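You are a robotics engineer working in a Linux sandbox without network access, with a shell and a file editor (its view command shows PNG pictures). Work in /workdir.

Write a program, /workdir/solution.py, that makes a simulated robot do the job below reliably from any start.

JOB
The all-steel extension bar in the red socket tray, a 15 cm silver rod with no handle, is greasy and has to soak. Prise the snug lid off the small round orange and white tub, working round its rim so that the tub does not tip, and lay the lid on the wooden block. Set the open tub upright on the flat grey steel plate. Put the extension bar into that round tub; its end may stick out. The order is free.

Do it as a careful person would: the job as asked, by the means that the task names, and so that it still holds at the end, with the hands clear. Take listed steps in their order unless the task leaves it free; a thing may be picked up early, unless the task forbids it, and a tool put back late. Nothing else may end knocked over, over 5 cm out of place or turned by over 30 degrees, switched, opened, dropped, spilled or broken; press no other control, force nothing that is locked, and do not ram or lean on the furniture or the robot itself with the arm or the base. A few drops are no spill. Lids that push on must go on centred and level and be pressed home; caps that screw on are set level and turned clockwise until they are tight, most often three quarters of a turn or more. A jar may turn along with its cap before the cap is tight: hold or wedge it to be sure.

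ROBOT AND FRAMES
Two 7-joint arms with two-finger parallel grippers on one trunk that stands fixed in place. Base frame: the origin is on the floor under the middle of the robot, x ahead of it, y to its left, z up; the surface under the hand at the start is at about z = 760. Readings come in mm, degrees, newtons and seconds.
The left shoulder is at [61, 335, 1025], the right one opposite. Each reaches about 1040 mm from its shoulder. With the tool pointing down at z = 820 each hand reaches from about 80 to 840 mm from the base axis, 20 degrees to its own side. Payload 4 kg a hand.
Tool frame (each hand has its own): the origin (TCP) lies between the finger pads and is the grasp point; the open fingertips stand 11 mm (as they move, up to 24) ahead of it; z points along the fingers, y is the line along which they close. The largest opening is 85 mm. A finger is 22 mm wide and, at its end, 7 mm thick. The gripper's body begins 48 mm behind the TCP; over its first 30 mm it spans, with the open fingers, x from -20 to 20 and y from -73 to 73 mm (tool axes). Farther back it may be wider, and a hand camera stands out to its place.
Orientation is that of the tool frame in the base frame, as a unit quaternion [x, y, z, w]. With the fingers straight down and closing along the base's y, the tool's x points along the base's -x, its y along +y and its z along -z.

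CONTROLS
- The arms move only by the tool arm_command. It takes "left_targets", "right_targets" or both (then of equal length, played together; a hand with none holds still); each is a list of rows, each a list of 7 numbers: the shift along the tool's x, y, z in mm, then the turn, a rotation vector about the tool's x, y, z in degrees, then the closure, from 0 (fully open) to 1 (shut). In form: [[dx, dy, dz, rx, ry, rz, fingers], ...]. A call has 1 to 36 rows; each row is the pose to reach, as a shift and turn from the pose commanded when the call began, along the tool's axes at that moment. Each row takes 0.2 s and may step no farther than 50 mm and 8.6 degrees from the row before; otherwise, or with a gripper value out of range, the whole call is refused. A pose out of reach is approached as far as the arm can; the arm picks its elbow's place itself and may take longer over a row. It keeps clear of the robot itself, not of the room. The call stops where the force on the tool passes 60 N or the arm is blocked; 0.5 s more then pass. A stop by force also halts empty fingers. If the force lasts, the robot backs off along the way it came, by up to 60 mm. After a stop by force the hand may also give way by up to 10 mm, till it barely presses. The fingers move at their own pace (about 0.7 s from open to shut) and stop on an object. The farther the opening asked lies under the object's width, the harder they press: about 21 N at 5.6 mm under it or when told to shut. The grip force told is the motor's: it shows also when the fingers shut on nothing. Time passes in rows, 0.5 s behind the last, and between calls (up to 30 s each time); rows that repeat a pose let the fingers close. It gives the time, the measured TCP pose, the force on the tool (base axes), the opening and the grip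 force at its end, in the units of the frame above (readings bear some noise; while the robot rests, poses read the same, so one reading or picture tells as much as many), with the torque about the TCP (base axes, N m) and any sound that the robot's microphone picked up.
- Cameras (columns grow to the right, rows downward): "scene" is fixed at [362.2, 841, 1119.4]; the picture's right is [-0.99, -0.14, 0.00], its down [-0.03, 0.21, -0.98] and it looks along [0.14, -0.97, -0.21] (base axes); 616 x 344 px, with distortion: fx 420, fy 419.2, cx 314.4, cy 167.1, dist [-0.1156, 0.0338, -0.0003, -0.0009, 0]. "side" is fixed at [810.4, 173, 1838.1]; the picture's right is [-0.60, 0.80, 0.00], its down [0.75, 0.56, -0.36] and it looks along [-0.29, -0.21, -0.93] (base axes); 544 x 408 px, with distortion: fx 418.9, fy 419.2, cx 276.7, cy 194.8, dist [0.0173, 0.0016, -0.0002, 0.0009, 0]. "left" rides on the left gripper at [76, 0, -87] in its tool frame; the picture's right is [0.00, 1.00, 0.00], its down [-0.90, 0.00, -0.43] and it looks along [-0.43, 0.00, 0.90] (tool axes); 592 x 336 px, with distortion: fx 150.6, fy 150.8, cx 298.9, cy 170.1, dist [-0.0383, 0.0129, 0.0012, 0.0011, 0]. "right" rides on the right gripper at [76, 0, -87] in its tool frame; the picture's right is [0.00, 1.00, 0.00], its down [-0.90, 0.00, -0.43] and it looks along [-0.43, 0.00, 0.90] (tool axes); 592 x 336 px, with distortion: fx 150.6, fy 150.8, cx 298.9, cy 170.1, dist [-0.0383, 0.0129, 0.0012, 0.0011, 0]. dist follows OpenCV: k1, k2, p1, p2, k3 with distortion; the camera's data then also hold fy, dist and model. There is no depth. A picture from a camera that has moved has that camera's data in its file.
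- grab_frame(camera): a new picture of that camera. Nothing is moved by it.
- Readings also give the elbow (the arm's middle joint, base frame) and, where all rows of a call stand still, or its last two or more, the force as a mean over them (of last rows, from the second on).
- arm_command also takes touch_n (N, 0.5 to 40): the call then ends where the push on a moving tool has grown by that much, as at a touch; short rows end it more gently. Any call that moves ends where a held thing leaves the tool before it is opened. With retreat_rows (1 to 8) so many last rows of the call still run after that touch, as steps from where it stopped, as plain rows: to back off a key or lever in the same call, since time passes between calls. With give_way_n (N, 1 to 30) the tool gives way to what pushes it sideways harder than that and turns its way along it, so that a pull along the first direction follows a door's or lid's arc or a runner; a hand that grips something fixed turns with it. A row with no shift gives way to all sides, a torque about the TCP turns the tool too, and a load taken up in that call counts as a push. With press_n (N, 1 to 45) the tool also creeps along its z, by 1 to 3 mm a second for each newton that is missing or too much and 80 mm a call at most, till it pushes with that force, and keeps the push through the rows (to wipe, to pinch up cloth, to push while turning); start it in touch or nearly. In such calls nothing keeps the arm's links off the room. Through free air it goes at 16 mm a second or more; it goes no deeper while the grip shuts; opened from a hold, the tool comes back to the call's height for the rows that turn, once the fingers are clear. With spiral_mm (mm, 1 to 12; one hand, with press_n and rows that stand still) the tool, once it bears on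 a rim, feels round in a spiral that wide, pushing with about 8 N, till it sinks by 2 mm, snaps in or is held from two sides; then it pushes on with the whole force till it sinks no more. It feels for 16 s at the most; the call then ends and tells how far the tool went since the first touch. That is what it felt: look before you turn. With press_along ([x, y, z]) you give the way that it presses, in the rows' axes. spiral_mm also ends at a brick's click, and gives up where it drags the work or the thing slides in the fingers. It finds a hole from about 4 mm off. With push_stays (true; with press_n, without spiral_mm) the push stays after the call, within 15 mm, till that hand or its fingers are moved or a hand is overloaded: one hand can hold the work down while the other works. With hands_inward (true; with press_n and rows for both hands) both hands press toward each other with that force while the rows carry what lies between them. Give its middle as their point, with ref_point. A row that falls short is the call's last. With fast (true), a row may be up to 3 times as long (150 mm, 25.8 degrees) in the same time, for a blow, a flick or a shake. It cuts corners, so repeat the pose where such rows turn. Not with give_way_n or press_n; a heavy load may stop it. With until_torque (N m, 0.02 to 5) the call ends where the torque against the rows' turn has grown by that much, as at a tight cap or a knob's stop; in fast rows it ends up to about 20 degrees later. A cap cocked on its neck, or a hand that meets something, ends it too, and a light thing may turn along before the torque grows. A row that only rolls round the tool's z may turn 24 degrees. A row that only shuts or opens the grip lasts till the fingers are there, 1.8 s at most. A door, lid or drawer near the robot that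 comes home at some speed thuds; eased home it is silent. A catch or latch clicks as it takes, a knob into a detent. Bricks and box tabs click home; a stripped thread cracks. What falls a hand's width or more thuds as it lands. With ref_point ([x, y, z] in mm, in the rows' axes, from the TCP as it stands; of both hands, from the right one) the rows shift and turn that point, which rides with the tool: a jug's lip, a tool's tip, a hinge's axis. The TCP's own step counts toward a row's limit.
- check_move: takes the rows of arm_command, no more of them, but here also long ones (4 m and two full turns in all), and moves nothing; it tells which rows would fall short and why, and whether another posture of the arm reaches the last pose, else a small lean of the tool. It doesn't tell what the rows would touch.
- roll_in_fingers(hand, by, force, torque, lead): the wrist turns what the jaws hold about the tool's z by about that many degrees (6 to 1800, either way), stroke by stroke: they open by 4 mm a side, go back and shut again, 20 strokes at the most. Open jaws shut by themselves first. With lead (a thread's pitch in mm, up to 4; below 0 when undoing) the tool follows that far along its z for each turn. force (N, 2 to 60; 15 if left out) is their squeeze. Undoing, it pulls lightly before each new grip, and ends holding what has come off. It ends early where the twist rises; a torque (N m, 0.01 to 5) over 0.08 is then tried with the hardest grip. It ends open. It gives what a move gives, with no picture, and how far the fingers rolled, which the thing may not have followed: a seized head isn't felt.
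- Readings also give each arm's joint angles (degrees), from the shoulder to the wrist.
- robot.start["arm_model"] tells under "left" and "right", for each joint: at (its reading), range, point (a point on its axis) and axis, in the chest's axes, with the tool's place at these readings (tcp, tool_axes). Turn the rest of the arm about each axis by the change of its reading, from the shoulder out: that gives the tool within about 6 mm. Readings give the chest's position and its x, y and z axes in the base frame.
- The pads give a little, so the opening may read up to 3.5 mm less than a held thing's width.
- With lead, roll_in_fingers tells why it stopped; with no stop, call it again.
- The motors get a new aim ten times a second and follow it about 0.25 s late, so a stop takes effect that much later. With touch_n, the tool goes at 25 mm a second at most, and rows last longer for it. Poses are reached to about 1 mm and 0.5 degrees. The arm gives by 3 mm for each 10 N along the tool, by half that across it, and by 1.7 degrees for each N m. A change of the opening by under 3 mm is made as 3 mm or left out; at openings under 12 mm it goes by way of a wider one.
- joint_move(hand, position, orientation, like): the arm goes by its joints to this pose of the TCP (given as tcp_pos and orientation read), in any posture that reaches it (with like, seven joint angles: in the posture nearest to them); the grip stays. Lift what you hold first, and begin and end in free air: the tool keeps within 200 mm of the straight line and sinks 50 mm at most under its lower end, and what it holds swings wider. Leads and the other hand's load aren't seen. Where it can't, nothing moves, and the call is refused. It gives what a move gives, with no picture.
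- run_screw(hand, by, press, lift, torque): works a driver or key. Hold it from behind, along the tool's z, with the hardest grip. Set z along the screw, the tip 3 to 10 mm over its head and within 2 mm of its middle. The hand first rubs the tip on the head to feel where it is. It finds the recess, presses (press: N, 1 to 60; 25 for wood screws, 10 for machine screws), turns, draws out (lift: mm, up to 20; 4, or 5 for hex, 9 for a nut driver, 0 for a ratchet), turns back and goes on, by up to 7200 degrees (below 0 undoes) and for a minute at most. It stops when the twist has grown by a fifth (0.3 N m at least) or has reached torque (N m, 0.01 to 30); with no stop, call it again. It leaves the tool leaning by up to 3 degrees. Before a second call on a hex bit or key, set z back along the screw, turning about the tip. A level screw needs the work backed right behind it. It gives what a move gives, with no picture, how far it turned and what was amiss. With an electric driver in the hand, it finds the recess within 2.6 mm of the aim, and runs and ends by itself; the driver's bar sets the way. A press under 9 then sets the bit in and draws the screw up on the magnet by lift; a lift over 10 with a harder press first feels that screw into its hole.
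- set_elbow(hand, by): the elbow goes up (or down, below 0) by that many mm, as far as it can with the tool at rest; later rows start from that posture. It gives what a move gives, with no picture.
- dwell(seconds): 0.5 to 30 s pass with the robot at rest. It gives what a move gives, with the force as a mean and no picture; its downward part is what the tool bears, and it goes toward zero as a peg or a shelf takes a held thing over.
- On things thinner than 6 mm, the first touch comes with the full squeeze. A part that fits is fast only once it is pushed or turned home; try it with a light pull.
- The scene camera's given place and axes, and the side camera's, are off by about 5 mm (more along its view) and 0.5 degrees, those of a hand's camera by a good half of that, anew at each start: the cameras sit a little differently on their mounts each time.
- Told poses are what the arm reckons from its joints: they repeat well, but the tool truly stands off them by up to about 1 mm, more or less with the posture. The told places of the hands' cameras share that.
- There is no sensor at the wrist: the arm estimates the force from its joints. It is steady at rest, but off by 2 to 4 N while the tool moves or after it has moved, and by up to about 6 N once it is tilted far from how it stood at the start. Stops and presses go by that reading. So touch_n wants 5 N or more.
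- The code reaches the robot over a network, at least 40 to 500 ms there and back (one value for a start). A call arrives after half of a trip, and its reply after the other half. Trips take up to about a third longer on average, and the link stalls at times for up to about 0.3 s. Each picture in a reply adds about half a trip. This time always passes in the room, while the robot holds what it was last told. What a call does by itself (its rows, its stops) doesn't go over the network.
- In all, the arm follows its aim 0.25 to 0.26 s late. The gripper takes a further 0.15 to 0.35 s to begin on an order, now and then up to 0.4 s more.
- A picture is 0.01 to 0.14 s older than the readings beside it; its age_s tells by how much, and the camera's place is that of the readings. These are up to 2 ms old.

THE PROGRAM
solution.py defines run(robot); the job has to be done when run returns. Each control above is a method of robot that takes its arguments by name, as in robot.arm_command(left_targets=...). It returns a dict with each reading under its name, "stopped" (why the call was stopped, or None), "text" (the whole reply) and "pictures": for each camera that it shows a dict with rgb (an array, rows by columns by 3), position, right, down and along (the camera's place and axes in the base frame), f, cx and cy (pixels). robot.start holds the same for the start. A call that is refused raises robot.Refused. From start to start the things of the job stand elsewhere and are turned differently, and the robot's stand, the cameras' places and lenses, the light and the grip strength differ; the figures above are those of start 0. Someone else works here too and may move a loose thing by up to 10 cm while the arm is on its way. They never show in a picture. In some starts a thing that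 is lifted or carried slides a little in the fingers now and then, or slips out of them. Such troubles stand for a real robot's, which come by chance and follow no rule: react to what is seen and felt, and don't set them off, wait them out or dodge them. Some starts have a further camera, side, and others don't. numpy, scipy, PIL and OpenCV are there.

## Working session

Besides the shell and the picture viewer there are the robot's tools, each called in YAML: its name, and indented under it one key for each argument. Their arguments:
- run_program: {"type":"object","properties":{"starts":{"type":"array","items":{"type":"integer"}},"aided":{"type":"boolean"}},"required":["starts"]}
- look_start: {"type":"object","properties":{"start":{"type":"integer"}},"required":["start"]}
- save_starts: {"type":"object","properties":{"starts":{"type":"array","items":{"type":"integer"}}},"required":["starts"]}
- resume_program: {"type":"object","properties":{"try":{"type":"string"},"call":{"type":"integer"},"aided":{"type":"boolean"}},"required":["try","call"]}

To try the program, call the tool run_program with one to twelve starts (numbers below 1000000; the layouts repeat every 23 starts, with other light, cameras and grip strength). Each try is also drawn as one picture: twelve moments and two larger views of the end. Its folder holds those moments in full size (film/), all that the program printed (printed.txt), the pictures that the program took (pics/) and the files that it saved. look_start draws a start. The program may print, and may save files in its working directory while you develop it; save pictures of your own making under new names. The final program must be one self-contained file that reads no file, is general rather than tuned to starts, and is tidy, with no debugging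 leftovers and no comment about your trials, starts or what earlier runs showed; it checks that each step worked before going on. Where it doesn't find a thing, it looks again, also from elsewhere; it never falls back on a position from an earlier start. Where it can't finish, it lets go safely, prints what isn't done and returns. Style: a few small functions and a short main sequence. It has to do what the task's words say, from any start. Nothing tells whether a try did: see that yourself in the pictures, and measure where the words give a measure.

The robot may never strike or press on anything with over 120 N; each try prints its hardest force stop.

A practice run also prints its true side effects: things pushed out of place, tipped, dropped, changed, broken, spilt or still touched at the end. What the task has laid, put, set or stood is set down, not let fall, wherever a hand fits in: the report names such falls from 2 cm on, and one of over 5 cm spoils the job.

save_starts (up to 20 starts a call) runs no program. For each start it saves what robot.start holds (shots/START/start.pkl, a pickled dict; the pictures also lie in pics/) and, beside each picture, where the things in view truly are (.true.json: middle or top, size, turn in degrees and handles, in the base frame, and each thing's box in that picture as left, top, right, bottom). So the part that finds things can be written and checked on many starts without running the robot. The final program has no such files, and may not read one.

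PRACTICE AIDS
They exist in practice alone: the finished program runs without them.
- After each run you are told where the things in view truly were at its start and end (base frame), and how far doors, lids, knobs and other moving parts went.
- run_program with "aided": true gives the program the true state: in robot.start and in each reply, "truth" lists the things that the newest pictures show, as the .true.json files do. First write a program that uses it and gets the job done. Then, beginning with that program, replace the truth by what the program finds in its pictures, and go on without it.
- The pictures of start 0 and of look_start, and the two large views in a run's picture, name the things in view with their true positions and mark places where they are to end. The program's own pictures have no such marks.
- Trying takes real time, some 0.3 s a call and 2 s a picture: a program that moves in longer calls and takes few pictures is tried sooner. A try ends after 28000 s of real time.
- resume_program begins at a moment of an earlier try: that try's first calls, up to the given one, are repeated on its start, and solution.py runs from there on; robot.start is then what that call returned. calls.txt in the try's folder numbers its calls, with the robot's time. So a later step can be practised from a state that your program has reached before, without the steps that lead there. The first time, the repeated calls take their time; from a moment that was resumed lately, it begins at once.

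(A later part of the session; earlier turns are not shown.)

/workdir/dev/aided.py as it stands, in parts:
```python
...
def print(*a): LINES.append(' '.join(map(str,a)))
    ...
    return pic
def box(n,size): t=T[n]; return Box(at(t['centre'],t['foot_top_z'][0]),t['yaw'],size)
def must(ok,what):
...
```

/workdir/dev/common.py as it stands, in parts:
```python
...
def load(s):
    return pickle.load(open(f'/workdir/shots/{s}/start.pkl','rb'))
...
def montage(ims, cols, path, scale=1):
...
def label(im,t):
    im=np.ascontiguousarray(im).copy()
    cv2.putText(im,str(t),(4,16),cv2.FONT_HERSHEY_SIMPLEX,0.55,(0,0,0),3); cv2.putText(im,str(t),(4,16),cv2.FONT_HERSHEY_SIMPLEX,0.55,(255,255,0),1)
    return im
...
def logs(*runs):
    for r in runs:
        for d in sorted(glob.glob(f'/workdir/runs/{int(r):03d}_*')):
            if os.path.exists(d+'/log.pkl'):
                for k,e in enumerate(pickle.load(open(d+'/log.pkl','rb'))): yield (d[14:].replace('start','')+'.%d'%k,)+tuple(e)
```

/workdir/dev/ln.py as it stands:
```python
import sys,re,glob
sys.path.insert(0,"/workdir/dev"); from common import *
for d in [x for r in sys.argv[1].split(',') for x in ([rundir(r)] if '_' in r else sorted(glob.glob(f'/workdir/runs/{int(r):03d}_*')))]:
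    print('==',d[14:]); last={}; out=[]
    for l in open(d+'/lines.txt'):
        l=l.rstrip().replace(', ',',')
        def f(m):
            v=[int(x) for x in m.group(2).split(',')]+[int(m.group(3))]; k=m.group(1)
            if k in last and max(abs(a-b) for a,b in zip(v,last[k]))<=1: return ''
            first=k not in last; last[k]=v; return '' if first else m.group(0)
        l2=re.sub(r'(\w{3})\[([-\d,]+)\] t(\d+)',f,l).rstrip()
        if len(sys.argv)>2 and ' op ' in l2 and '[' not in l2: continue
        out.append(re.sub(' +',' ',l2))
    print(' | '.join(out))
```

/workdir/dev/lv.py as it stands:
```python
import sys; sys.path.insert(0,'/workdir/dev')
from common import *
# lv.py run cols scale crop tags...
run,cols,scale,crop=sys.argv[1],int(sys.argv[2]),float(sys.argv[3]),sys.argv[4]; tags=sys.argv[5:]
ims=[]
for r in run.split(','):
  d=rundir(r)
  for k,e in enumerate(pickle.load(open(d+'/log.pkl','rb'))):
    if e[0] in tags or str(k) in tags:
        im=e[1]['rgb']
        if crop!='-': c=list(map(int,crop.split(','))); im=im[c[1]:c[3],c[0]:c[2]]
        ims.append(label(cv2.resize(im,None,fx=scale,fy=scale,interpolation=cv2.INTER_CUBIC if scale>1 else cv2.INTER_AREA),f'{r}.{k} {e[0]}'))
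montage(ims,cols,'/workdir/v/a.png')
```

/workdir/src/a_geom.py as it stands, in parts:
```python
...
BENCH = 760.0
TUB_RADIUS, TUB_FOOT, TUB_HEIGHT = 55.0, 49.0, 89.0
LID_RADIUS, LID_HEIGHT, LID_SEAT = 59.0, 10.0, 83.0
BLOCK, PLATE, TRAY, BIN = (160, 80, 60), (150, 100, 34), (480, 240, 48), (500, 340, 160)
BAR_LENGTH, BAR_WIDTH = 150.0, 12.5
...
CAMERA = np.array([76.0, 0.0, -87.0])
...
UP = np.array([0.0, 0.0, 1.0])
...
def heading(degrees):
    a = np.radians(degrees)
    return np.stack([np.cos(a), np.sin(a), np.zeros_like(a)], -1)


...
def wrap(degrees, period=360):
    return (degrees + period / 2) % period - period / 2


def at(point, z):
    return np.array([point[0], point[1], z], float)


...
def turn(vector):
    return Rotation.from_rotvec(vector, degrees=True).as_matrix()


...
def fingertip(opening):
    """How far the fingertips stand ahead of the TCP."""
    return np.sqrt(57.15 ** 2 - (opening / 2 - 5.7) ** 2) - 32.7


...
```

View /workdir/v/a.png

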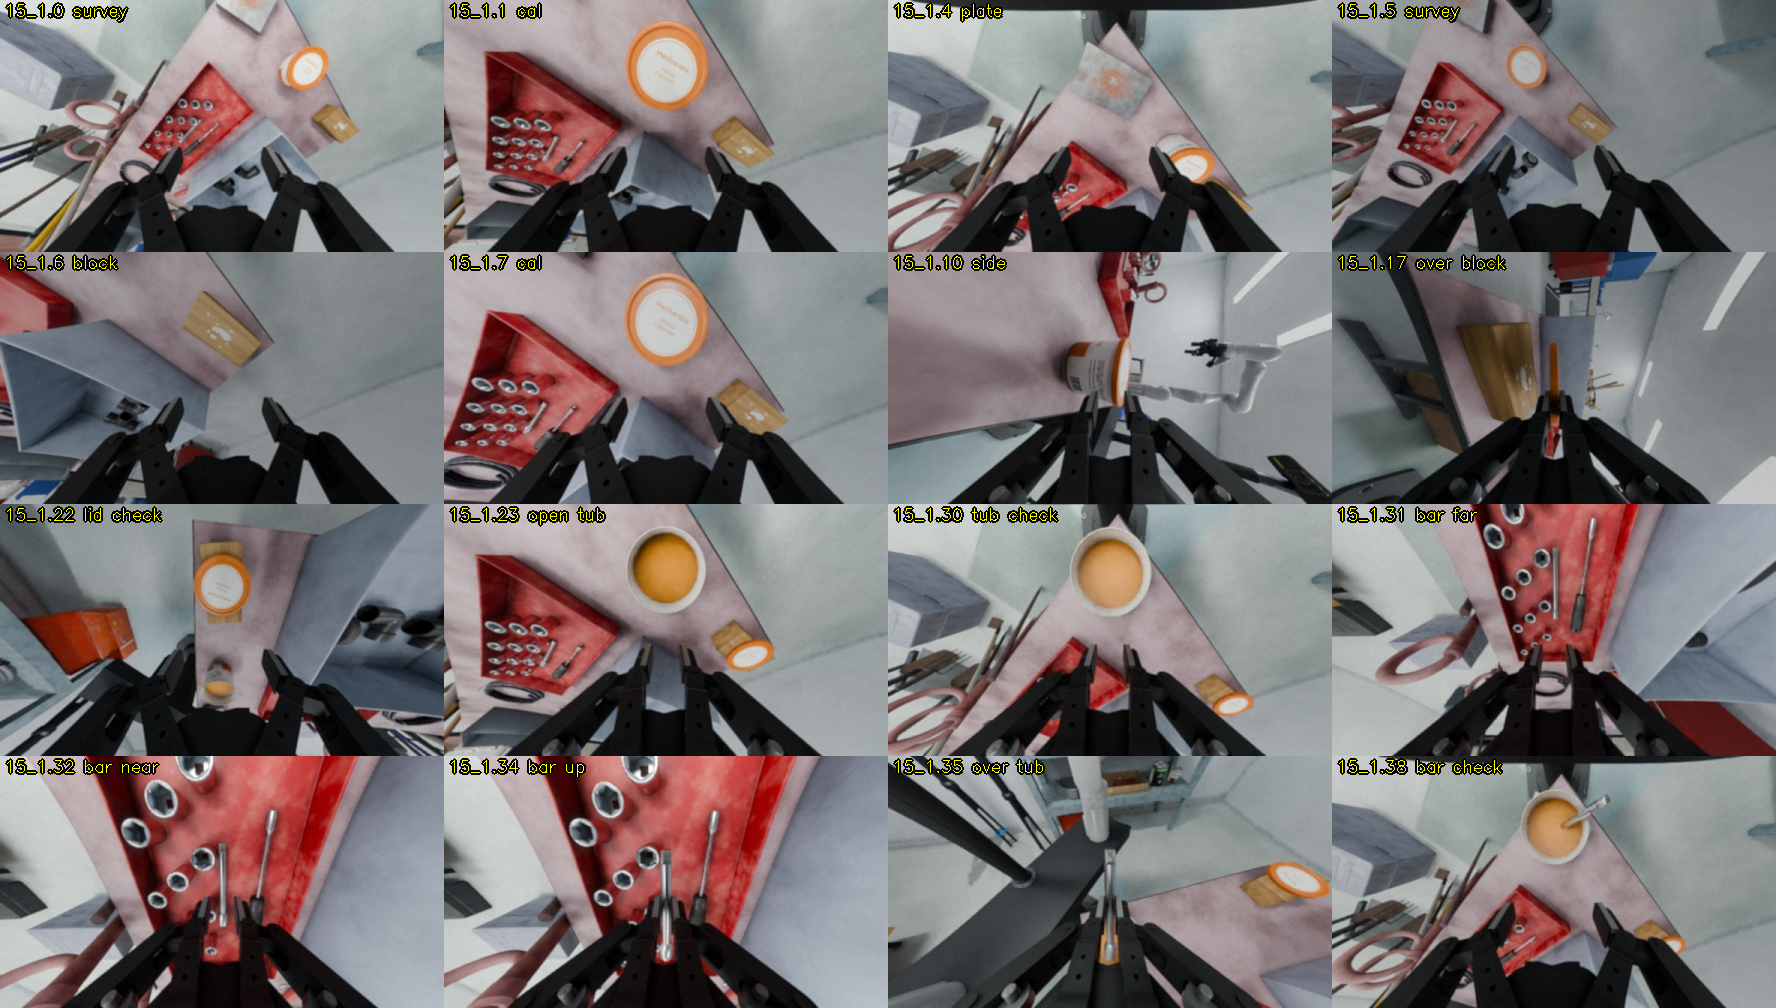

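run_program:
  starts: [24,30,47,53,70,76]
  aided: true

```text
start 24: the program ran to its end; ended at 209 s after 151 calls; force stops 0; side effects: none; picture: runs/016_start24/film.png
truly, at the start (base frame, mm): lid middle [507.0, 167.0, 848.0], turned 62.0 degrees; oak bench block middle [706.0, 387.0, 790.0], turned 53.0 degrees; hand cleaner tub middle [507.0, 167.0, 805.0], turned 62.0 degrees; surface plate middle [329.0, -12.0, 777.0], turned -117.0 degrees; extension bar middle [749.0, -226.0, 773.0], turned 135.0 degrees; drive socket middle [627.0, -137.0, 786.0], turned 45.0 degrees; drive socket middle [623.0, -183.0, 786.0], turned 45.0 degrees; drive socket middle [619.0, -230.0, 786.0], turned 45.0 degrees; drive socket middle [691.0, -200.0, 785.0], turned 45.0 degrees; drive socket middle [687.0, -247.0, 785.0], turned 45.0 degrees
truly, at the end (base frame, mm): lid middle [704.0, 386.0, 825.0], turned 122.0 degrees; oak bench block middle [706.0, 387.0, 790.0], turned 53.0 degrees; hand cleaner tub middle [328.0, -14.0, 839.0], turned 61.0 degrees; surface plate middle [329.0, -12.0, 777.0], turned -117.0 degrees; extension bar middle [316.0, 7.0, 862.0], turned 120.0 degrees; drive socket middle [619.0, -230.0, 786.0], turned 45.0 degrees; drive socket middle [623.0, -183.0, 786.0], turned 45.0 degrees; drive socket middle [682.0, -294.0, 784.0], turned 45.0 degrees

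start 30: the program ran to its end; ended at 191 s after 153 calls; force stops 0; side effects: none; picture: runs/016_start30/film.png
truly, at the start (base frame, mm): lid middle [523.0, 237.0, 848.0], turned 112.0 degrees; oak bench block middle [758.0, 300.0, 790.0], turned 48.0 degrees; hand cleaner tub middle [523.0, 237.0, 805.0], turned 112.0 degrees; surface plate middle [438.0, 38.0, 777.0], turned -30.0 degrees; extension bar middle [749.0, -226.0, 773.0], turned 135.0 degrees; drive socket middle [627.0, -137.0, 786.0], turned 45.0 degrees; drive socket middle [623.0, -183.0, 786.0], turned 45.0 degrees; drive socket middle [619.0, -230.0, 786.0], turned 45.0 degrees; drive socket middle [691.0, -200.0, 785.0], turned 45.0 degrees; drive socket middle [687.0, -247.0, 785.0], turned 45.0 degrees; drive socket middle [682.0, -294.0, 784.0], turned 45.0 degrees; socket tray middle [735.0, -212.0, 782.0], turned 45.0 degrees; drive socket middle [754.0, -264.0, 784.0], turned 45.0 degrees
truly, at the end (base frame, mm): lid middle [755.0, 302.0, 825.0], turned 169.0 degrees; oak bench block middle [758.0, 300.0, 790.0], turned 48.0 degrees; hand cleaner tub middle [438.0, 34.0, 839.0], turned 112.0 degrees; surface plate middle [438.0, 38.0, 777.0], turned -30.0 degrees; extension bar middle [427.0, 54.0, 862.0], turned 120.0 degrees; drive socket middle [619.0, -230.0, 786.0], turned 45.0 degrees; drive socket middle [623.0, -183.0, 786.0], turned 45.0 degrees; drive socket middle [682.0, -294.0, 784.0], turned 45.0 degrees

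start 47: the program ran to its end; ended at 225 s after 151 calls; force stops 0; side effects: none; picture: runs/016_start47/film.png
truly, at the start (base frame, mm): lid middle [507.0, 167.0, 848.0], turned 62.0 degrees; oak bench block middle [706.0, 387.0, 790.0], turned 53.0 degrees; hand cleaner tub middle [507.0, 167.0, 805.0], turned 62.0 degrees; surface plate middle [329.0, -12.0, 777.0], turned -117.0 degrees; extension bar middle [749.0, -226.0, 773.0], turned 135.0 degrees; drive socket middle [627.0, -137.0, 786.0], turned 45.0 degrees; drive socket middle [623.0, -183.0, 786.0], turned 45.0 degrees; drive socket middle [619.0, -230.0, 786.0], turned 45.0 degrees; drive socket middle [691.0, -200.0, 785.0], turned 45.0 degrees; drive socket middle [687.0, -247.0, 785.0], turned 45.0 degrees; drive socket middle [682.0, -294.0, 784.0], turned 45.0 degrees
truly, at the end (base frame, mm): lid middle [705.0, 387.0, 825.0], turned 122.0 degrees; oak bench block middle [706.0, 387.0, 790.0], turned 53.0 degrees; hand cleaner tub middle [329.0, -15.0, 839.0], turned 63.0 degrees; surface plate middle [329.0, -12.0, 777.0], turned -117.0 degrees; extension bar middle [317.0, 7.0, 863.0], turned 120.0 degrees; drive socket middle [619.0, -230.0, 786.0], turned 45.0 degrees; drive socket middle [623.0, -183.0, 786.0], turned 45.0 degrees; drive socket middle [682.0, -294.0, 784.0], turned 45.0 degrees

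start 53: the program ran to its end; ended at 212 s after 156 calls; force stops 0; side effects: none; picture: runs/016_start53/film.png
truly, at the start (base frame, mm): lid middle [523.0, 237.0, 848.0], turned 112.0 degrees; oak bench block middle [758.0, 300.0, 790.0], turned 48.0 degrees; hand cleaner tub middle [523.0, 237.0, 805.0], turned 112.0 degrees; surface plate middle [438.0, 38.0, 777.0], turned -30.0 degrees; extension bar middle [749.0, -226.0, 773.0], turned 135.0 degrees; drive socket middle [627.0, -137.0, 786.0], turned 45.0 degrees; drive socket middle [623.0, -183.0, 786.0], turned 45.0 degrees; drive socket middle [619.0, -230.0, 786.0], turned 45.0 degrees; drive socket middle [691.0, -200.0, 785.0], turned 45.0 degrees; drive socket middle [687.0, -247.0, 785.0], turned 45.0 degrees; drive socket middle [682.0, -294.0, 784.0], turned 45.0 degrees; socket tray middle [735.0, -212.0, 782.0], turned 45.0 degrees
truly, at the end (base frame, mm): lid middle [757.0, 301.0, 825.0], turned 169.0 degrees; oak bench block middle [758.0, 300.0, 790.0], turned 48.0 degrees; hand cleaner tub middle [438.0, 34.0, 839.0], turned 112.0 degrees; surface plate middle [438.0, 38.0, 777.0], turned -30.0 degrees; extension bar middle [427.0, 54.0, 861.0], turned 120.0 degrees; drive socket middle [619.0, -230.0, 786.0], turned 45.0 degrees; drive socket middle [623.0, -183.0, 786.0], turned 45.0 degrees; drive socket middle [682.0, -294.0, 784.0], turned 45.0 degrees

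start 70: the program ran to its end; ended at 182 s after 143 calls; force stops 0; side effects: none; picture: runs/016_start70/film.png
truly, at the start (base frame, mm): lid middle [507.0, 167.0, 848.0], turned 62.0 degrees; oak bench block middle [706.0, 387.0, 790.0], turned 53.0 degrees; hand cleaner tub middle [507.0, 167.0, 805.0], turned 62.0 degrees; surface plate middle [329.0, -12.0, 777.0], turned -117.0 degrees; extension bar middle [749.0, -226.0, 773.0], turned 135.0 degrees; drive socket middle [627.0, -137.0, 786.0], turned 45.0 degrees; drive socket middle [623.0, -183.0, 786.0], turned 45.0 degrees; drive socket middle [619.0, -230.0, 786.0], turned 45.0 degrees; drive socket middle [691.0, -200.0, 785.0], turned 45.0 degrees; drive socket middle [687.0, -247.0, 785.0], turned 45.0 degrees; drive socket middle [682.0, -294.0, 784.0], turned 45.0 degrees; socket tray middle [735.0, -212.0, 782.0], turned 45.0 degrees
truly, at the end (base frame, mm): lid middle [706.0, 388.0, 825.0], turned 122.0 degrees; oak bench block middle [706.0, 387.0, 790.0], turned 53.0 degrees; hand cleaner tub middle [328.0, -14.0, 839.0], turned 63.0 degrees; surface plate middle [329.0, -12.0, 777.0], turned -117.0 degrees; extension bar middle [718.0, -189.0, 773.0], turned 133.0 degrees; drive socket middle [692.0, -199.0, 785.0], turned 42.0 degrees; socket tray middle [735.0, -212.0, 782.0], turned 45.0 degrees; drive socket middle [687.0, -247.0, 785.0], turned 45.0 degrees; nut driver middle [792.0, -184.0, 779.0], turned 133.0 degrees; drive socket middle [623.0, -183.0, 786.0], turned 45.0 degrees; drive socket middle [627.0, -137.0, 786.0], turned 45.0 degrees; drive socket middle [754.0, -264.0, 784.0], turned 45.0 degrees; drive socket middle [619.0, -230.0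, 786.0], turned 45.0 degrees; drive socket middle [682.0, -294.0, 784.0], turned 45.0 degrees; drive socket middle [750.0, -311.0, 784.0], turned 45.0 degrees; drive socket middle [746.0, -357.0, 783.0], turned 45.0 degrees
UNFINISHED bar lost

start 76: the program ran to its end; ended at 213 s after 153 calls; force stops 0; side effects: none; picture: runs/016_start76/film.png
truly, at the start (base frame, mm): lid middle [523.0, 237.0, 848.0], turned 112.0 degrees; oak bench block middle [758.0, 300.0, 790.0], turned 48.0 degrees; hand cleaner tub middle [523.0, 237.0, 805.0], turned 112.0 degrees; surface plate middle [438.0, 38.0, 777.0], turned -30.0 degrees; extension bar middle [749.0, -226.0, 773.0], turned 135.0 degrees; drive socket middle [627.0, -137.0, 786.0], turned 45.0 degrees; drive socket middle [623.0, -183.0, 786.0], turned 45.0 degrees; drive socket middle [619.0, -230.0, 786.0], turned 45.0 degrees; drive socket middle [691.0, -200.0, 785.0], turned 45.0 degrees; drive socket middle [687.0, -247.0, 785.0], turned 45.0 degrees; drive socket middle [682.0, -294.0, 784.0], turned 45.0 degrees; socket tray middle [735.0, -212.0, 782.0], turned 45.0 degrees
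truly, at the end (base frame, mm): lid middle [756.0, 302.0, 825.0], turned 168.0 degrees; oak bench block middle [758.0, 300.0, 790.0], turned 48.0 degrees; hand cleaner tub middle [438.0, 35.0, 839.0], turned 112.0 degrees; surface plate middle [438.0, 38.0, 777.0], turned -30.0 degrees; extension bar middle [426.0, 56.0, 862.0], turned 120.0 degrees; drive socket middle [619.0, -230.0, 786.0], turned 45.0 degrees; drive socket middle [623.0, -183.0, 786.0], turned 45.0 degrees; drive socket middle [682.0, -294.0, 784.0], turned 45.0 degrees
```

```bash
cd /workdir && python dev/ln.py 16_70; python dev/lv.py 16_70 2 1.2 - "bar far" "bar near" "bar held" "bar up"; tail -8 runs/016_start70/calls.txt | cut -c1-250
```

```text
== 016_start70
survey 4.8 op 85.2 Fz 0.9 | DBG 4 right hand would fall short: row 3,4 (row 3: joint 4 at its end (1 is at the shoulder); short by 64.0 mm and 0.0 degrees; no clear posture reaches the last pose from here; it does with the tool turned by [11.0,-11.0,0.0] degree | DBG 14 right hand would fall short: row 11,12,13,14 (row 11: joint 4 at its end (1 is at the shoulder); short by 4.0 mm and 4.0 degrees; no clear posture reaches the last pose from here; it does with the tool turned by [11.0,-11.0,0 | cal 8.2 op 85.2 Fz 0.2 | cal 12.2 op 85.2 Fz 0.8 | cal 15.9 op 85.2 Fz -0.1 | plate 23.4 op 85.2 Fz 0.0 | survey 29.5 op 85.2 Fz -0.4 | DBG 3 left hand would fall short: row 2,3 (row 2: joint 7 at its end (1 is at the shoulder); short by 50.0 mm and 0.0 degrees; no clear posture reaches the last pose from here; it does with the tool turned by [0.0,-15.0,0.0] degrees | DBG 14 left hand would fall short: row 12,13,14 (row 12: joint 1,3,4 at its end (1 is at the shoulder); short by 20.0 mm and 27.0 degrees; no clear posture reaches the last pose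 from here; it does with the tool turned by [0.0,-15.0, | block 32.4 op 85.2 Fz -0.6 | cal 35.3 op 85.2 Fz -1.0 | cal 39.4 op 85.2 Fz -1.2 | cal 43.0 op 85.2 Fz -1.4 | side 80 18 35 | side 48.1 op 30.0 Fz -2.2 | stop high 54.2 op 0.0 Fz 1.2 | ready 48.1 op 30.0 Fz -2.2 | 0 pop | -35 None | -70 None | 35 None | 70 None | ready2 86.6 op 30.0 Fz -0.9 | raised 92.1 op 30.0 Fz -1.4 lid[506,167,861] t14 | pinched 95.3 op 10.0 Fz 2.9 | lifted 103.7 op 9.2 Fz -4.0 lid[506,165,885] t21 | held [-0.3 -2.2 61.3] | lay 140 off 7 gap 34 | over block 107.1 op 9.2 Fz 1.5 lid[700,392,875] t20 | dz 15.5 | low 109.5 op 9.2 Fz 2.7 lid[701,392,842] t19 | laid 114.3 op 26.4 Fz 1.0 lid[703,390,825] t0 | back 115.8 op 26.4 Fz -0.2 | nudged 120.2 op 0.0 Fz 0.2 lid[706,388,825] t0 | lid check 125.8 op 85.2 Fz 0.0 | DBG 4 right hand would fall short: row 3,4 (row 3: joint 4 at its end (1 is at the shoulder); short by 25.0 mm and 2.0 degrees; no clear posture reaches the last pose from here; it does with the tool turned by [11.0,-11.0,0.0] degree | DBG 14 right hand would fall short: row 12,13,14 (row 12: joint 7 at its end (1 is at the shoulder); short by 8.0 mm and 5.0 degrees; no clear posture reaches the last pose from here; it does with the tool turned by [11.0,-11.0,0.0] | open tub 140.2 op 30.0 Fz -0.1 | over wall 142.2 op 30.0 Fz 1.1 | wall 146.4 op 5.2 Fz 1.9 | tub up 148.1 op 4.8 Fz -10.6 han[506,162,809] t5 | near plate 153.3 op 4.8 Fz -9.8 han[420,77,850] t5 | over plate 156.6 op 4.8 Fz -9.4 han[328,-16,848] t5 | tub down 158.8 op 4.8 Fz 0.5 han[328,-13,840] t2 | tub check 164.9 op 30.0 Fz 0.2 han[328,-14,839] t0 | DBG 4 right hand would fall short: row 3,4 (row 3: joint 4 at its end (1 is at the shoulder); short by 41.0 mm and 4.0 degrees; no clear posture reaches the last pose from here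; it does with the tool turned by [21.0,-21.0,0.0] degree | DBG 14 right hand would fall short: row 5,6,7,8,9,10,11,13,14 (row 5: joint 6,7 at its end (1 is at the shoulder); short by 39.0 mm and 26.0 degrees; no clear posture reaches the last pose from here; it does with the tool turned | bar far 170.3 op 26.8 Fz 0.2 | lean 0 | bar near 172.3 op 26.8 Fz -0.8 ext[718,-189,773] t0 | DBG 3 right hand would fall short: row 2,3 (row 2: joint 4 at its end (1 is at the shoulder); short by 6.0 mm and 0.0 degrees; no clear posture reaches the last pose from here; it does with the tool turned by [10.0,-11.0,0.0] degrees | DBG 14 right hand would fall short: row 4,5,6,7,8,9,10,13,14 (row 4: joint 7 at its end (1 is at the shoulder); short by 2.0 mm and 28.0 degrees; no clear posture reaches the last pose from here; it does with the tool turned by [ | bar far 174.6 op 26.8 Fz -0.3 | lean 0 | bar near 176.4 op 26.8 Fz 0.8 | bar held 180.2 op 0.0 Fz -0.6 | bar up 181.7 op 0.0 Fz -1.4 | UNFINISHED bar lost
136 174.8 s check_move
137 176.4 s arm_command
138 176.5 s grab_frame
139 178.8 s arm_command
140 180.2 s arm_command
141 180.3 s grab_frame
142 181.7 s arm_command
143 181.8 s grab_frame
```

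View /workdir/v/a.png

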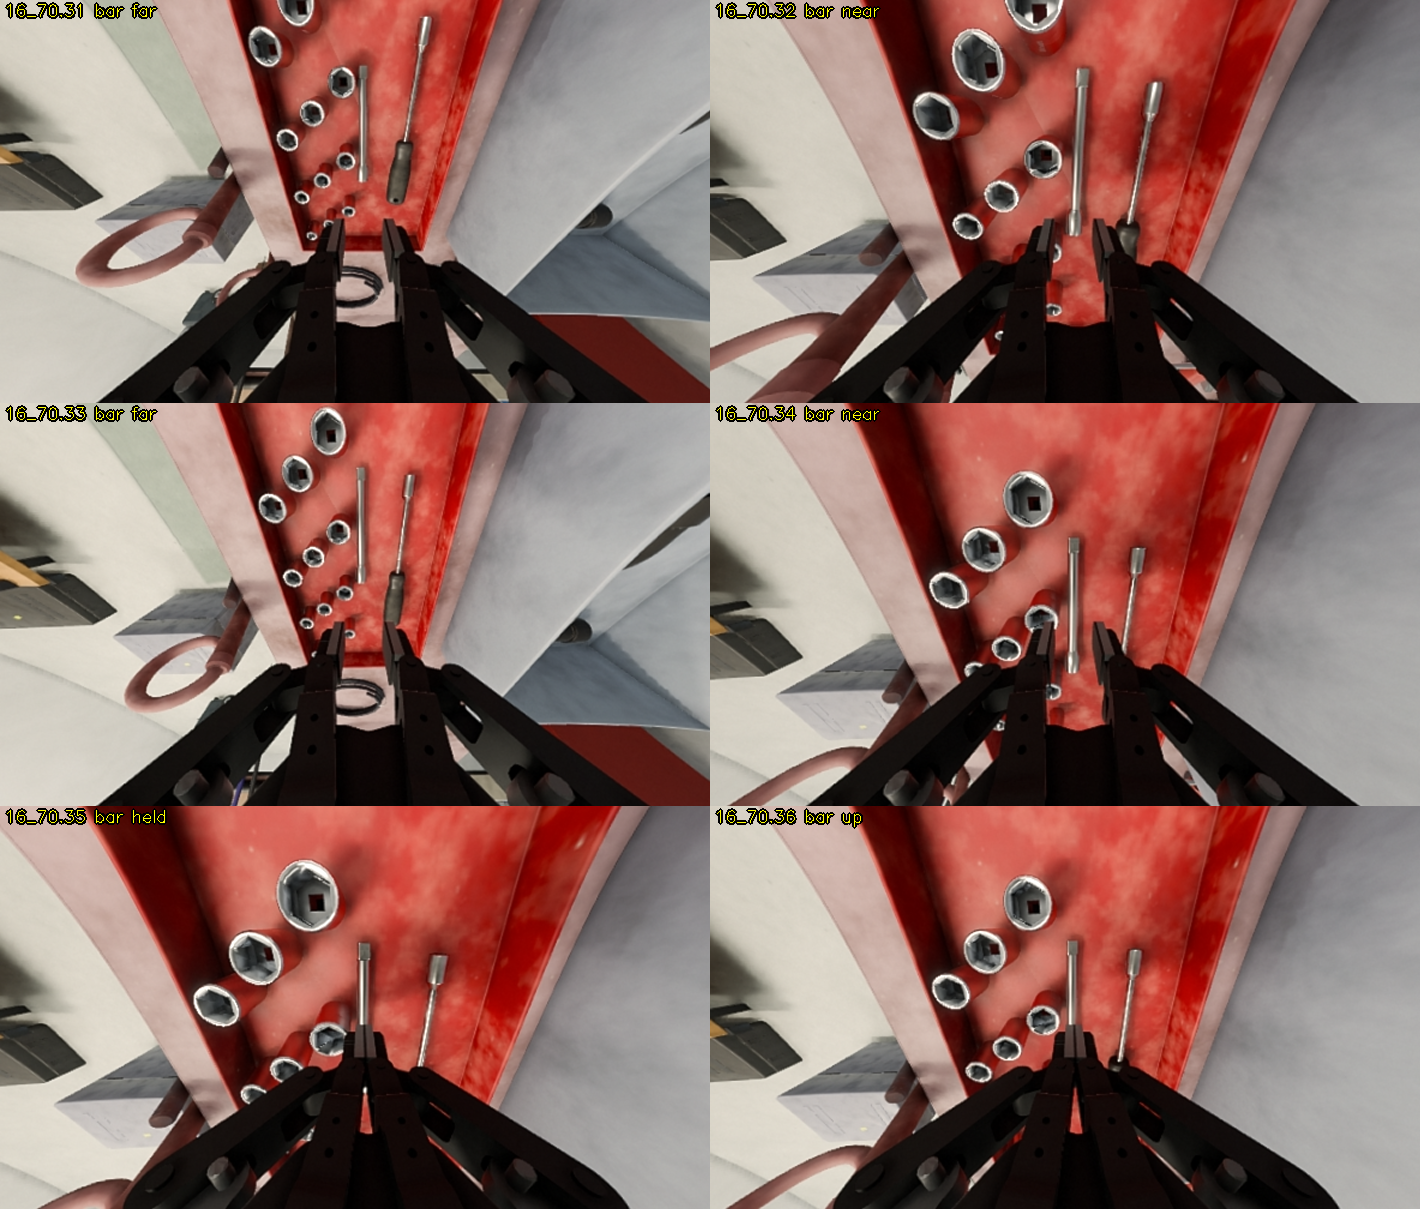

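```bash
cd /workdir && cat > src/b0.py <<'EOF'


# ---------------------------------------------------------------- pictures

class View:
    """A picture with its camera, as three channels: log brightness, redness and yellowness."""

    def __init__(self, pic, cast, tool=None, opening=0.0):
        self.lens, self.tool = pic, tool
        self.pos = np.array(pic["position"])
        self.axes = np.column_stack([pic["right"], pic["down"], pic["along"]])
        red, green, blue = np.log(pic["rgb"] + 12.0).transpose(2, 0, 1) - cast[:, None, None]
        self.image = np.dstack([green, red - green, green - blue]).astype(np.float32)
        if tool is not None:
            for side in (-1, 1):
                finger = [(x, side * y, z) for x in (-13, 14) for y, z in (
                    (opening / 2 - 2, fingertip(opening) + 2), (opening / 2 + 11, fingertip(opening) + 2),
                    (50 + opening / 3, -38), (70, -75), (opening / 2 - 2, -50))]
                for part in (finger, [(x, y, z) for x in (-30, 24) for y in (-45, 45) for z in (-42, -75)]):
                    pixels = np.column_stack(self.project(self.pos + (np.array(part) - CAMERA) @ tool.T))
                    cv2.fillConvexPoly(self.image, cv2.convexHull(pixels.astype(np.int32)), (np.nan,) * 3)

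    def project(self, points):
        local = (points - self.pos) @ self.axes
        x, y = np.moveaxis(local[..., :2] / np.maximum(local[..., 2:], 1e-3), -1, 0).clip(-4, 4)
        k1, k2, p1, p2, k3 = self.lens["dist"]
        r2 = np.minimum(x * x + y * y, 6)
        gain = 1 + r2 * (k1 + r2 * (k2 + r2 * k3))
        return (self.lens["cx"] + self.lens["f"] * (x * gain + 2 * p1 * x * y + p2 * (r2 + 2 * x * x)),
                self.lens["cy"] + self.lens["fy"] * (y * gain + p1 * (r2 + 2 * y * y) + 2 * p2 * x * y))

    def sample(self, points):
        """The channels at a table of points; nan where a point is out of sight."""
        u, v = np.float32(self.project(points))
        return cv2.remap(self.image, u, v, cv2.INTER_LINEAR, borderValue=(np.nan,) * 3)


def colour_cast(pic):
    """The colour of the picture's greyest parts."""
    logs = np.log(pic["rgb"].reshape(-1, 3)[::7] + 12.0)
    return np.median(logs[logs.min(1) > np.median(logs.min(1))], axis=0)


def grid(centre, half, cell):
    steps = np.arange(-half, half + 1e-6, cell)
    return centre + np.stack([*np.meshgrid(steps, steps), np.zeros((len(steps),) * 2)], -1)
EOF
cat > dev/pv.py <<'EOF'
from common import *
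exec(open('/workdir/src/a_geom.py').read()); exec(open('/workdir/src/b0.py').read())
import functools
def views(*runs, tags=None):
    """yield name, tag, View, truth for old-style logs"""
    for r in runs:
        for d in sorted(glob.glob(f'/workdir/runs/{int(r):03d}_*')):
            if not os.path.exists(d+'/log.pkl'): continue
            log=pickle.load(open(d+'/log.pkl','rb')); casts={}
            for k,(tag,pic,T,seen,tcp) in enumerate(log):
                key=round(pic['f'],2),round(pic['cx'],2)
                if key not in casts: casts[key]=colour_cast(pic)
                if tags is None or tag in tags:
                    v=View(pic,casts[key],pic['tool'],pic['opening']); v.tcp=tcp
                    yield d[15:].replace('start','')+'.%d'%k,tag,v,T
def show(a):
    a=np.nan_to_num(a,nan=-9)
    return np.clip(np.dstack([a[...,1]*400+60,a[...,2]*400+60,a[...,0]*100+150]),0,255).astype(np.uint8)
EOF
cat > dev/t4.py <<'EOF'
from pv import *
ims=[]
for n,tag,v,T in views(16):
    if n.startswith('16_70') and tag in('survey','side','stop high','over block','over wall','near plate','bar near','bar held','over tub','lid check'):
        im=v.lens['rgb'].copy(); m=np.isnan(v.image[...,0]); im[m,1]=np.clip(im[m,1].astype(int)+70,0,255); ims.append(label(im,n+tag))
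montage(ims[:9],3,'/workdir/v/a.png',0.8)
EOF
cd dev && python t4.py
```

```text
(no output)
```

View /workdir/v/a.png

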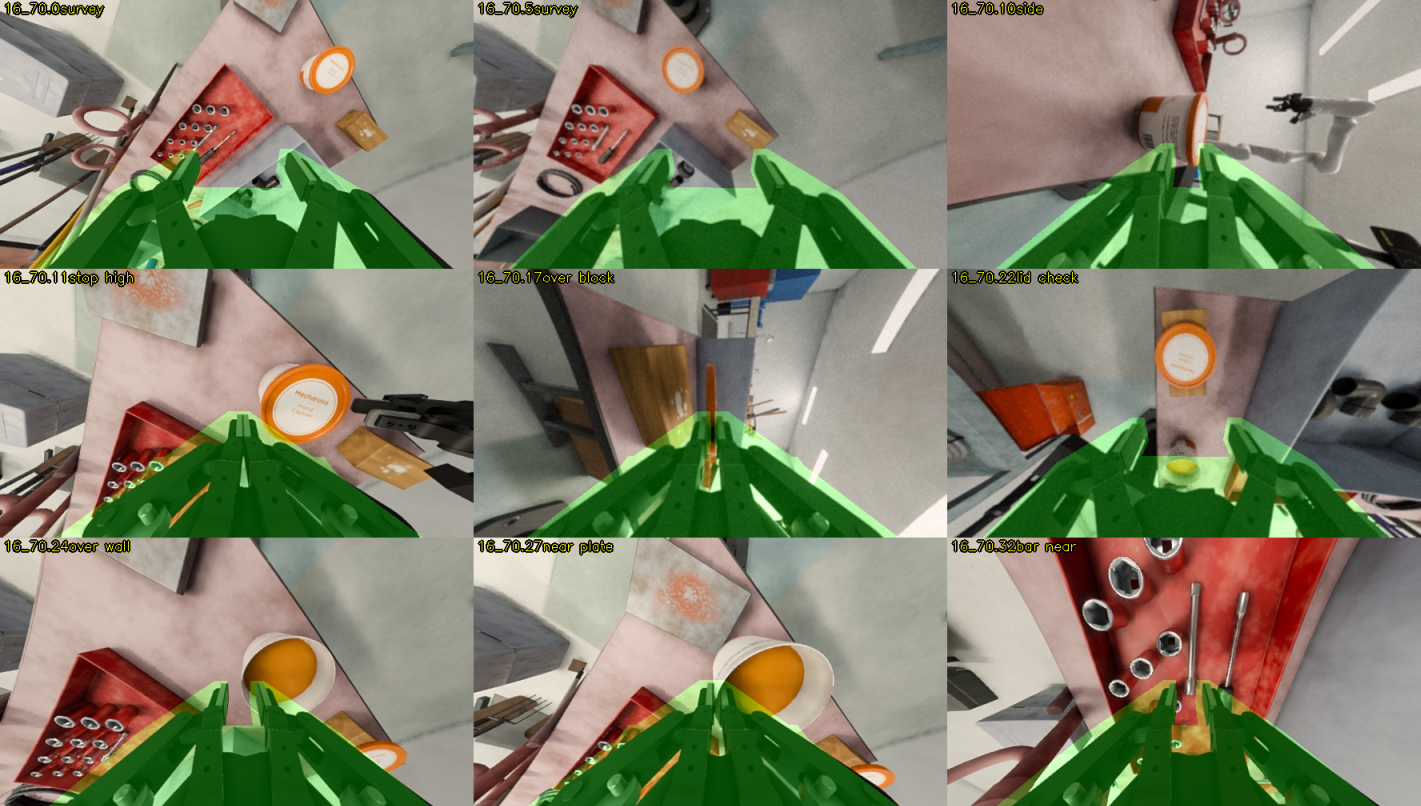

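```bash
cd /workdir && python - <<'EOF'
s=open('src/b0.py').read()
s=s[:s.index('def grid(')]
s+='''def grid(half, cell):
    steps = np.arange(-(half // cell), half // cell + 1) * cell
    return np.stack([*np.meshgrid(steps, steps), np.zeros((len(steps),) * 2)], -1)


def ramp(value, low, high):
    return np.clip((value - low) / (high - low), 0, 1)


def from_circle(points, radius):
    return np.hypot(points[..., 0], points[..., 1]) - radius


def from_box(points, size):
    return np.max(abs(points[..., :2]) - np.array(size[:2]) / 2, axis=-1)


def sunk(points, eye, depth):
    """Where the lines of sight through the points are at that depth under them."""
    return points + (points - eye) * depth / eye[2]


def from_solid(points, eye, size):
    return np.min([from_box(sunk(points, eye, depth), size) for depth in np.linspace(0, size[2], 9)], axis=0)


# A pattern gives, for points on a thing's top plane, the shade to expect there and where it counts.

def lid_pattern(points, eye, cell):
    r = from_circle(points, 0)
    return ramp(r - LABEL_RADIUS, -cell, cell) * ramp(r - LID_RADIUS, cell, -cell), r < LID_RADIUS + 7


def tub_pattern(points, eye, cell):
    gap = np.maximum(from_circle(points, TUB_RADIUS - 2), from_circle(sunk(points, eye, PASTE_DEPTH), PASTE_RADIUS))
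    return ramp(gap, cell, -cell), gap < 14


def block_pattern(points, eye, cell):
    gap = from_solid(points, eye, BLOCK)
    return ramp(gap, cell, -cell), gap < 20


def plate_pattern(points, eye, cell):
    gap = from_solid(points, eye, PLATE)
    return 0.7 * ramp(gap, -cell, cell) + ramp(from_circle(points, 0), 42, 22), gap < 16


def bar_pattern(points, eye, cell):
    gap = from_box(points, (BAR_LENGTH, BAR_WIDTH))
    return ramp(gap, cell, -cell), from_box(points, (BAR_LENGTH + 50, BAR_WIDTH + 16)) < 0


def tray_pattern(points, eye, cell):
    gap = from_solid(points, eye, TRAY)
    return ramp(gap, cell, -cell), gap < 40


def bin_pattern(points, eye, cell):
    gap = from_solid(points, eye, BIN)
    return ramp(gap, cell, -cell), gap < 40


def orange(light, red, yellow):
    return np.clip(np.minimum(2 * yellow, red + yellow), -0.1, 0.6)


def wooden(light, red, yellow):
    return np.clip(yellow - 2 * np.maximum(red - 0.3 - 0.1 * yellow, 0), -0.05, 0.25) * 2


def rusty(light, red, yellow):
    return np.clip(red, 0, 0.2) * 4


def bare(light, red, yellow):
    return -np.clip(red, 0.1, 0.45) * 1.5


def reddish(light, red, yellow):
    return np.clip(red - yellow, 0.15, 0.4) * 2


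def bluish(light, red, yellow):
    return np.clip(-red - yellow, 0, 0.15) * 4


Kind = namedtuple("Kind", "pattern shade height radius cell turns")
KINDS = {"lid": Kind(lid_pattern, orange, LID_HEIGHT, 70, 4, 1),
         "tub": Kind(tub_pattern, orange, TUB_HEIGHT, 75, 5, 1),
         "block": Kind(block_pattern, wooden, BLOCK[2], 170, 6, 12),
         "plate": Kind(plate_pattern, rusty, PLATE[2], 140, 6, 12),
         "bar": Kind(bar_pattern, bare, BAR_WIDTH / 2, 105, 3, 30),
         "tray": Kind(tray_pattern, reddish, TRAY[2], 360, 12, 18),
         "bin": Kind(bin_pattern, bluish, BIN[2], 400, 14, 18)}
Find = namedtuple("Find", "score foot yaw")


def scan(views, kind, foot, reach, yaws, cell):
    """Where a thing's pattern fits the views best, within reach of a place."""
    best, top, rim = Find(-1, foot, 0), foot + UP * kind.height, int(kind.radius // cell)
    field = grid(reach + rim * cell, cell)
    for yaw in yaws:
        axes, fits, weights = turn(UP * yaw), 0, 0
        for view in views:
            shade = kind.shade(*view.sample(top + field @ axes.T).transpose(2, 0, 1))
            seen, shade = np.float32(np.isfinite(shade)), np.nan_to_num(shade)
            model, window = kind.pattern(grid(rim * cell + 1e-6, cell), (view.pos - top) @ axes, cell)
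            window = np.float32(window / window.sum())
            share, s, ss, m, mm, sm = (cv2.matchTemplate(image, np.float32(window * model ** power), cv2.TM_CCORR)
                                       for image, power in ((seen, 0), (shade, 0), (shade ** 2, 0),
                                                            (seen, 1), (seen, 2), (shade, 1)))
            n = np.maximum(share, 1e-3)
            fit = (sm - s * m / n) / np.sqrt((abs(ss - s * s / n) + 0.004 * n) * (abs(mm - m * m / n) + 0.002))
            weight = ramp(share, 0.3, 1)
            fits, weights = fits + fit * weight, weights + weight
        score = fits / np.maximum(weights, 0.5 + weights / 2)
        places = field[rim:-rim, rim:-rim]
        score[from_circle(places, reach) > 0] = -1
        if score.max() > best.score:
            peak = np.maximum(score - score.max() + 0.01, 0) * (from_circle(places - places.reshape(-1, 3)[score.argmax()], 3 * cell) < 0)
            best = Find(score.max(), foot + axes @ np.tensordot(peak, places, 2) / peak.sum(), yaw)
    return best


def locate(views, name, foot, reach):
    """A rough search for a thing, then a fine one."""
    kind = KINDS[name]
    step = 180 / kind.turns
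    found = scan(views, kind, foot, reach, np.arange(kind.turns) * step, kind.cell)
    for shrink in (2, 4):
        yaws = found.yaw + step / shrink ** 2 * np.arange(-2, 3) if kind.turns > 1 else [0]
        found = scan(views, kind, found.foot, 10 * kind.cell / shrink, yaws, kind.cell / shrink)
    return found
'''
open('src/b0.py','w').write(s)
s=open('src/a_geom.py').read()
s=s.replace("BLOCK, PLATE,","LABEL_RADIUS, PASTE_RADIUS, PASTE_DEPTH = 41.0, 50.0, 36.0\nBLOCK, PLATE,")
open('src/a_geom.py','w').write(s)
EOF
cat > dev/t5.py <<'EOF'
from pv import *
import sys,time,collections
NAME={'lid':'lid','tub':'hand cleaner tub','block':'oak bench block','plate':'surface plate','bar':'extension bar'}
def true(T,name):
    if name in('tray','bin'):
        b=T['extension bar']; a=heading(b['yaw']); n=heading(b['yaw']-90); c=at(b['centre'],BENCH)
        return (c+20*a if name=='tray' else c+30*a+350*n),b['yaw']
    t=T[NAME[name]]; z=t['foot_top_z'][0] if name!='bar' else 766
    return at(t['centre'],z),t['yaw']
if __name__=='__main__':
  name=sys.argv[1]; tags=sys.argv[2].split(','); res=collections.defaultdict(list); rng=np.random.default_rng(0)
  for n,tag,v,T in views(10,15,16,tags=tags):
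    c,yaw=true(T,name); t=time.time()
    f=locate([v],name,c+np.r_[rng.uniform(-20,20,2),0],130)
    res[tag].append('%s s%.2f e%s%s'%(n[:-0 or None],f.score,np.round(f.foot-c,0)[:2].astype(int).tolist(),' y%d'%wrap(f.yaw-yaw,180) if KINDS[name].turns>1 else ''))
  for k in res: print(k+':',' | '.join(res[k]).replace(', ',','))
  print('time',round(time.time()-t,2))
EOF
cd dev; python t5.py lid "stop high,lid check"; python t5.py tub "open tub,over wall,tub check,bar check"; python t5.py block "block,over block"; python t5.py plate "plate,near plate"; python t5.py bar "bar far,bar near"
```

```text
stop high: 10_0.15 s0.74 e[0,-2] | 15_1.11 s0.83 e[-2,-4] | 15_10.11 s0.81 e[0,-4] | 15_7.11 s0.79 e[-1,-6] | 16_24.11 s0.86 e[-3,3] | 16_30.11 s0.85 e[-4,2] | 16_47.11 s0.81 e[-2,1] | 16_53.11 s0.78 e[-4,-4] | 16_70.11 s0.87 e[-7,3] | 16_76.11 s0.85 e[-5,-1]
lid check: 10_0.26 s0.76 e[-1,2] | 15_1.22 s0.79 e[-1,4] | 15_10.22 s0.36 e[-6,4] | 15_7.22 s0.72 e[5,1] | 16_24.22 s0.78 e[4,4] | 16_30.21 s0.77 e[4,3] | 16_47.22 s0.76 e[0,-3] | 16_53.22 s0.78 e[-1,0] | 16_70.22 s0.80 e[0,2] | 16_76.21 s0.78 e[-2,1]
time 0.02
open tub: 10_0.27 s0.88 e[0,2] | 15_1.23 s0.82 e[1,-3] | 15_10.23 s0.81 e[2,-3] | 15_7.23 s0.82 e[4,-3] | 16_24.23 s0.81 e[-1,3] | 16_30.22 s0.78 e[-2,1] | 16_47.23 s0.78 e[-1,-2] | 16_53.23 s0.87 e[1,-1] | 16_70.23 s0.82 e[-4,3] | 16_76.22 s0.80 e[0,-1]
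over wall: 10_0.28 s0.73 e[-2,4] | 15_1.24 s0.70 e[-1,0] | 15_10.24 s0.70 e[-2,1] | 15_7.24 s0.71 e[0,-1] | 16_24.24 s0.70 e[-4,7] | 16_30.23 s0.68 e[-6,5] | 16_47.24 s0.67 e[-3,4] | 16_53.24 s0.73 e[-4,1] | 16_70.24 s0.72 e[-8,7] | 16_76.23 s0.70 e[-5,3]
tub check: 10_0.34 s0.89 e[0,3] | 15_1.30 s0.86 e[-1,-3] | 15_10.30 s0.77 e[-2,-4] | 15_7.30 s0.86 e[1,-4] | 16_24.30 s0.78 e[-5,2] | 16_30.29 s0.74 e[-7,-1] | 16_47.30 s0.74 e[-8,-2] | 16_53.30 s0.88 e[-3,-1] | 16_70.30 s0.83 e[-6,2] | 16_76.29 s0.79 e[-3,0]
bar check: 15_1.38 s0.86 e[-2,-4] | 15_10.38 s0.79 e[-2,-5] | 15_7.38 s0.85 e[0,-5] | 16_24.38 s0.79 e[-5,2] | 16_30.37 s0.77 e[-8,-3] | 16_47.38 s0.75 e[-8,-3] | 16_53.38 s0.86 e[-4,-2] | 16_76.37 s0.79 e[-4,-3]
time 0.02
block: 10_0.6 s0.92 e[1,-3] y0 | 15_1.6 s0.92 e[-1,-2] y0 | 15_10.6 s0.91 e[-2,-3] y1 | 15_2.6 s0.92 e[-1,1] y0 | 15_5.6 s0.93 e[-2,-2] y0 | 15_7.6 s0.92 e[-1,3] y0 | 16_24.6 s0.90 e[-4,1] y0 | 16_30.6 s0.90 e[-3,0] y0 | 16_47.6 s0.90 e[3,1] y0 | 16_53.6 s0.93 e[1,-1] y0 | 16_70.6 s0.92 e[-3,0] y0 | 16_76.6 s0.91 e[4,-2] y0
over block: 10_0.21 s0.65 e[1,4] y0 | 15_1.17 s0.65 e[1,6] y0 | 15_10.17 s0.63 e[2,6] y0 | 15_7.17 s0.67 e[8,0] y0 | 16_24.17 s0.68 e[4,6] y0 | 16_30.17 s0.69 e[3,8] y0 | 16_47.17 s0.64 e[2,-3] y0 | 16_53.17 s0.66 e[1,3] y0 | 16_70.17 s0.68 e[4,3] y0 | 16_76.17 s0.64 e[-1,4] y0
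time 0.32
plate: 10_0.4 s0.66 e[0,3] y0 | 15_1.4 s0.67 e[-1,-3] y0 | 15_10.4 s0.77 e[1,-4] y0 | 15_2.4 s0.68 e[-2,-1] y-1 | 15_5.4 s0.73 e[2,6] y0 | 15_7.4 s0.81 e[1,-5] y0 | 16_24.4 s0.65 e[-3,3] y0 | 16_30.4 s0.77 e[-5,-1] y0 | 16_47.4 s0.66 e[-3,0] y0 | 16_53.4 s0.78 e[-3,-2] y0 | 16_70.4 s0.67 e[-6,3] y0 | 16_76.4 s0.80 e[-3,-2] y0
near plate: 10_0.31 s0.59 e[-1,4] y-1 | 15_1.27 s0.62 e[-2,-3] y-1 | 15_10.27 s0.74 e[2,-4] y1 | 15_7.27 s0.80 e[1,-4] y0 | 16_24.27 s0.59 e[-4,1] y0 | 16_30.26 s0.76 e[-5,-2] y0 | 16_47.27 s0.60 e[-4,-2] y-2 | 16_53.27 s0.76 e[-3,-1] y0 | 16_70.27 s0.60 e[-6,2] y0 | 16_76.26 s0.78 e[-3,-2] y0
time 0.24
bar far: 15_1.31 s0.84 e[-1,-4] y0 | 15_10.31 s0.73 e[1,-3] y0 | 15_7.31 s0.80 e[0,-5] y0 | 16_24.31 s0.78 e[3,1] y0 | 16_30.30 s0.75 e[0,1] y0 | 16_47.31 s0.78 e[0,-2] y0 | 16_53.31 s0.81 e[0,-1] y0 | 16_70.31 s0.79 e[1,4] y0 | 16_70.33 s0.81 e[1,4] y0 | 16_76.30 s0.78 e[-1,0] y0
bar near: 15_1.32 s0.79 e[-1,-3] y0 | 15_10.32 s0.76 e[6,-6] y0 | 15_7.32 s0.76 e[0,-5] y0 | 16_24.32 s0.73 e[3,1] y0 | 16_30.31 s0.72 e[2,-1] y0 | 16_47.32 s0.76 e[-1,-1] y0 | 16_53.32 s0.76 e[0,0] y0 | 16_70.32 s0.74 e[1,3] y0 | 16_70.34 s0.74 e[0,3] y0 | 16_76.31 s0.74 e[1,-1] y0
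time 0.34
```

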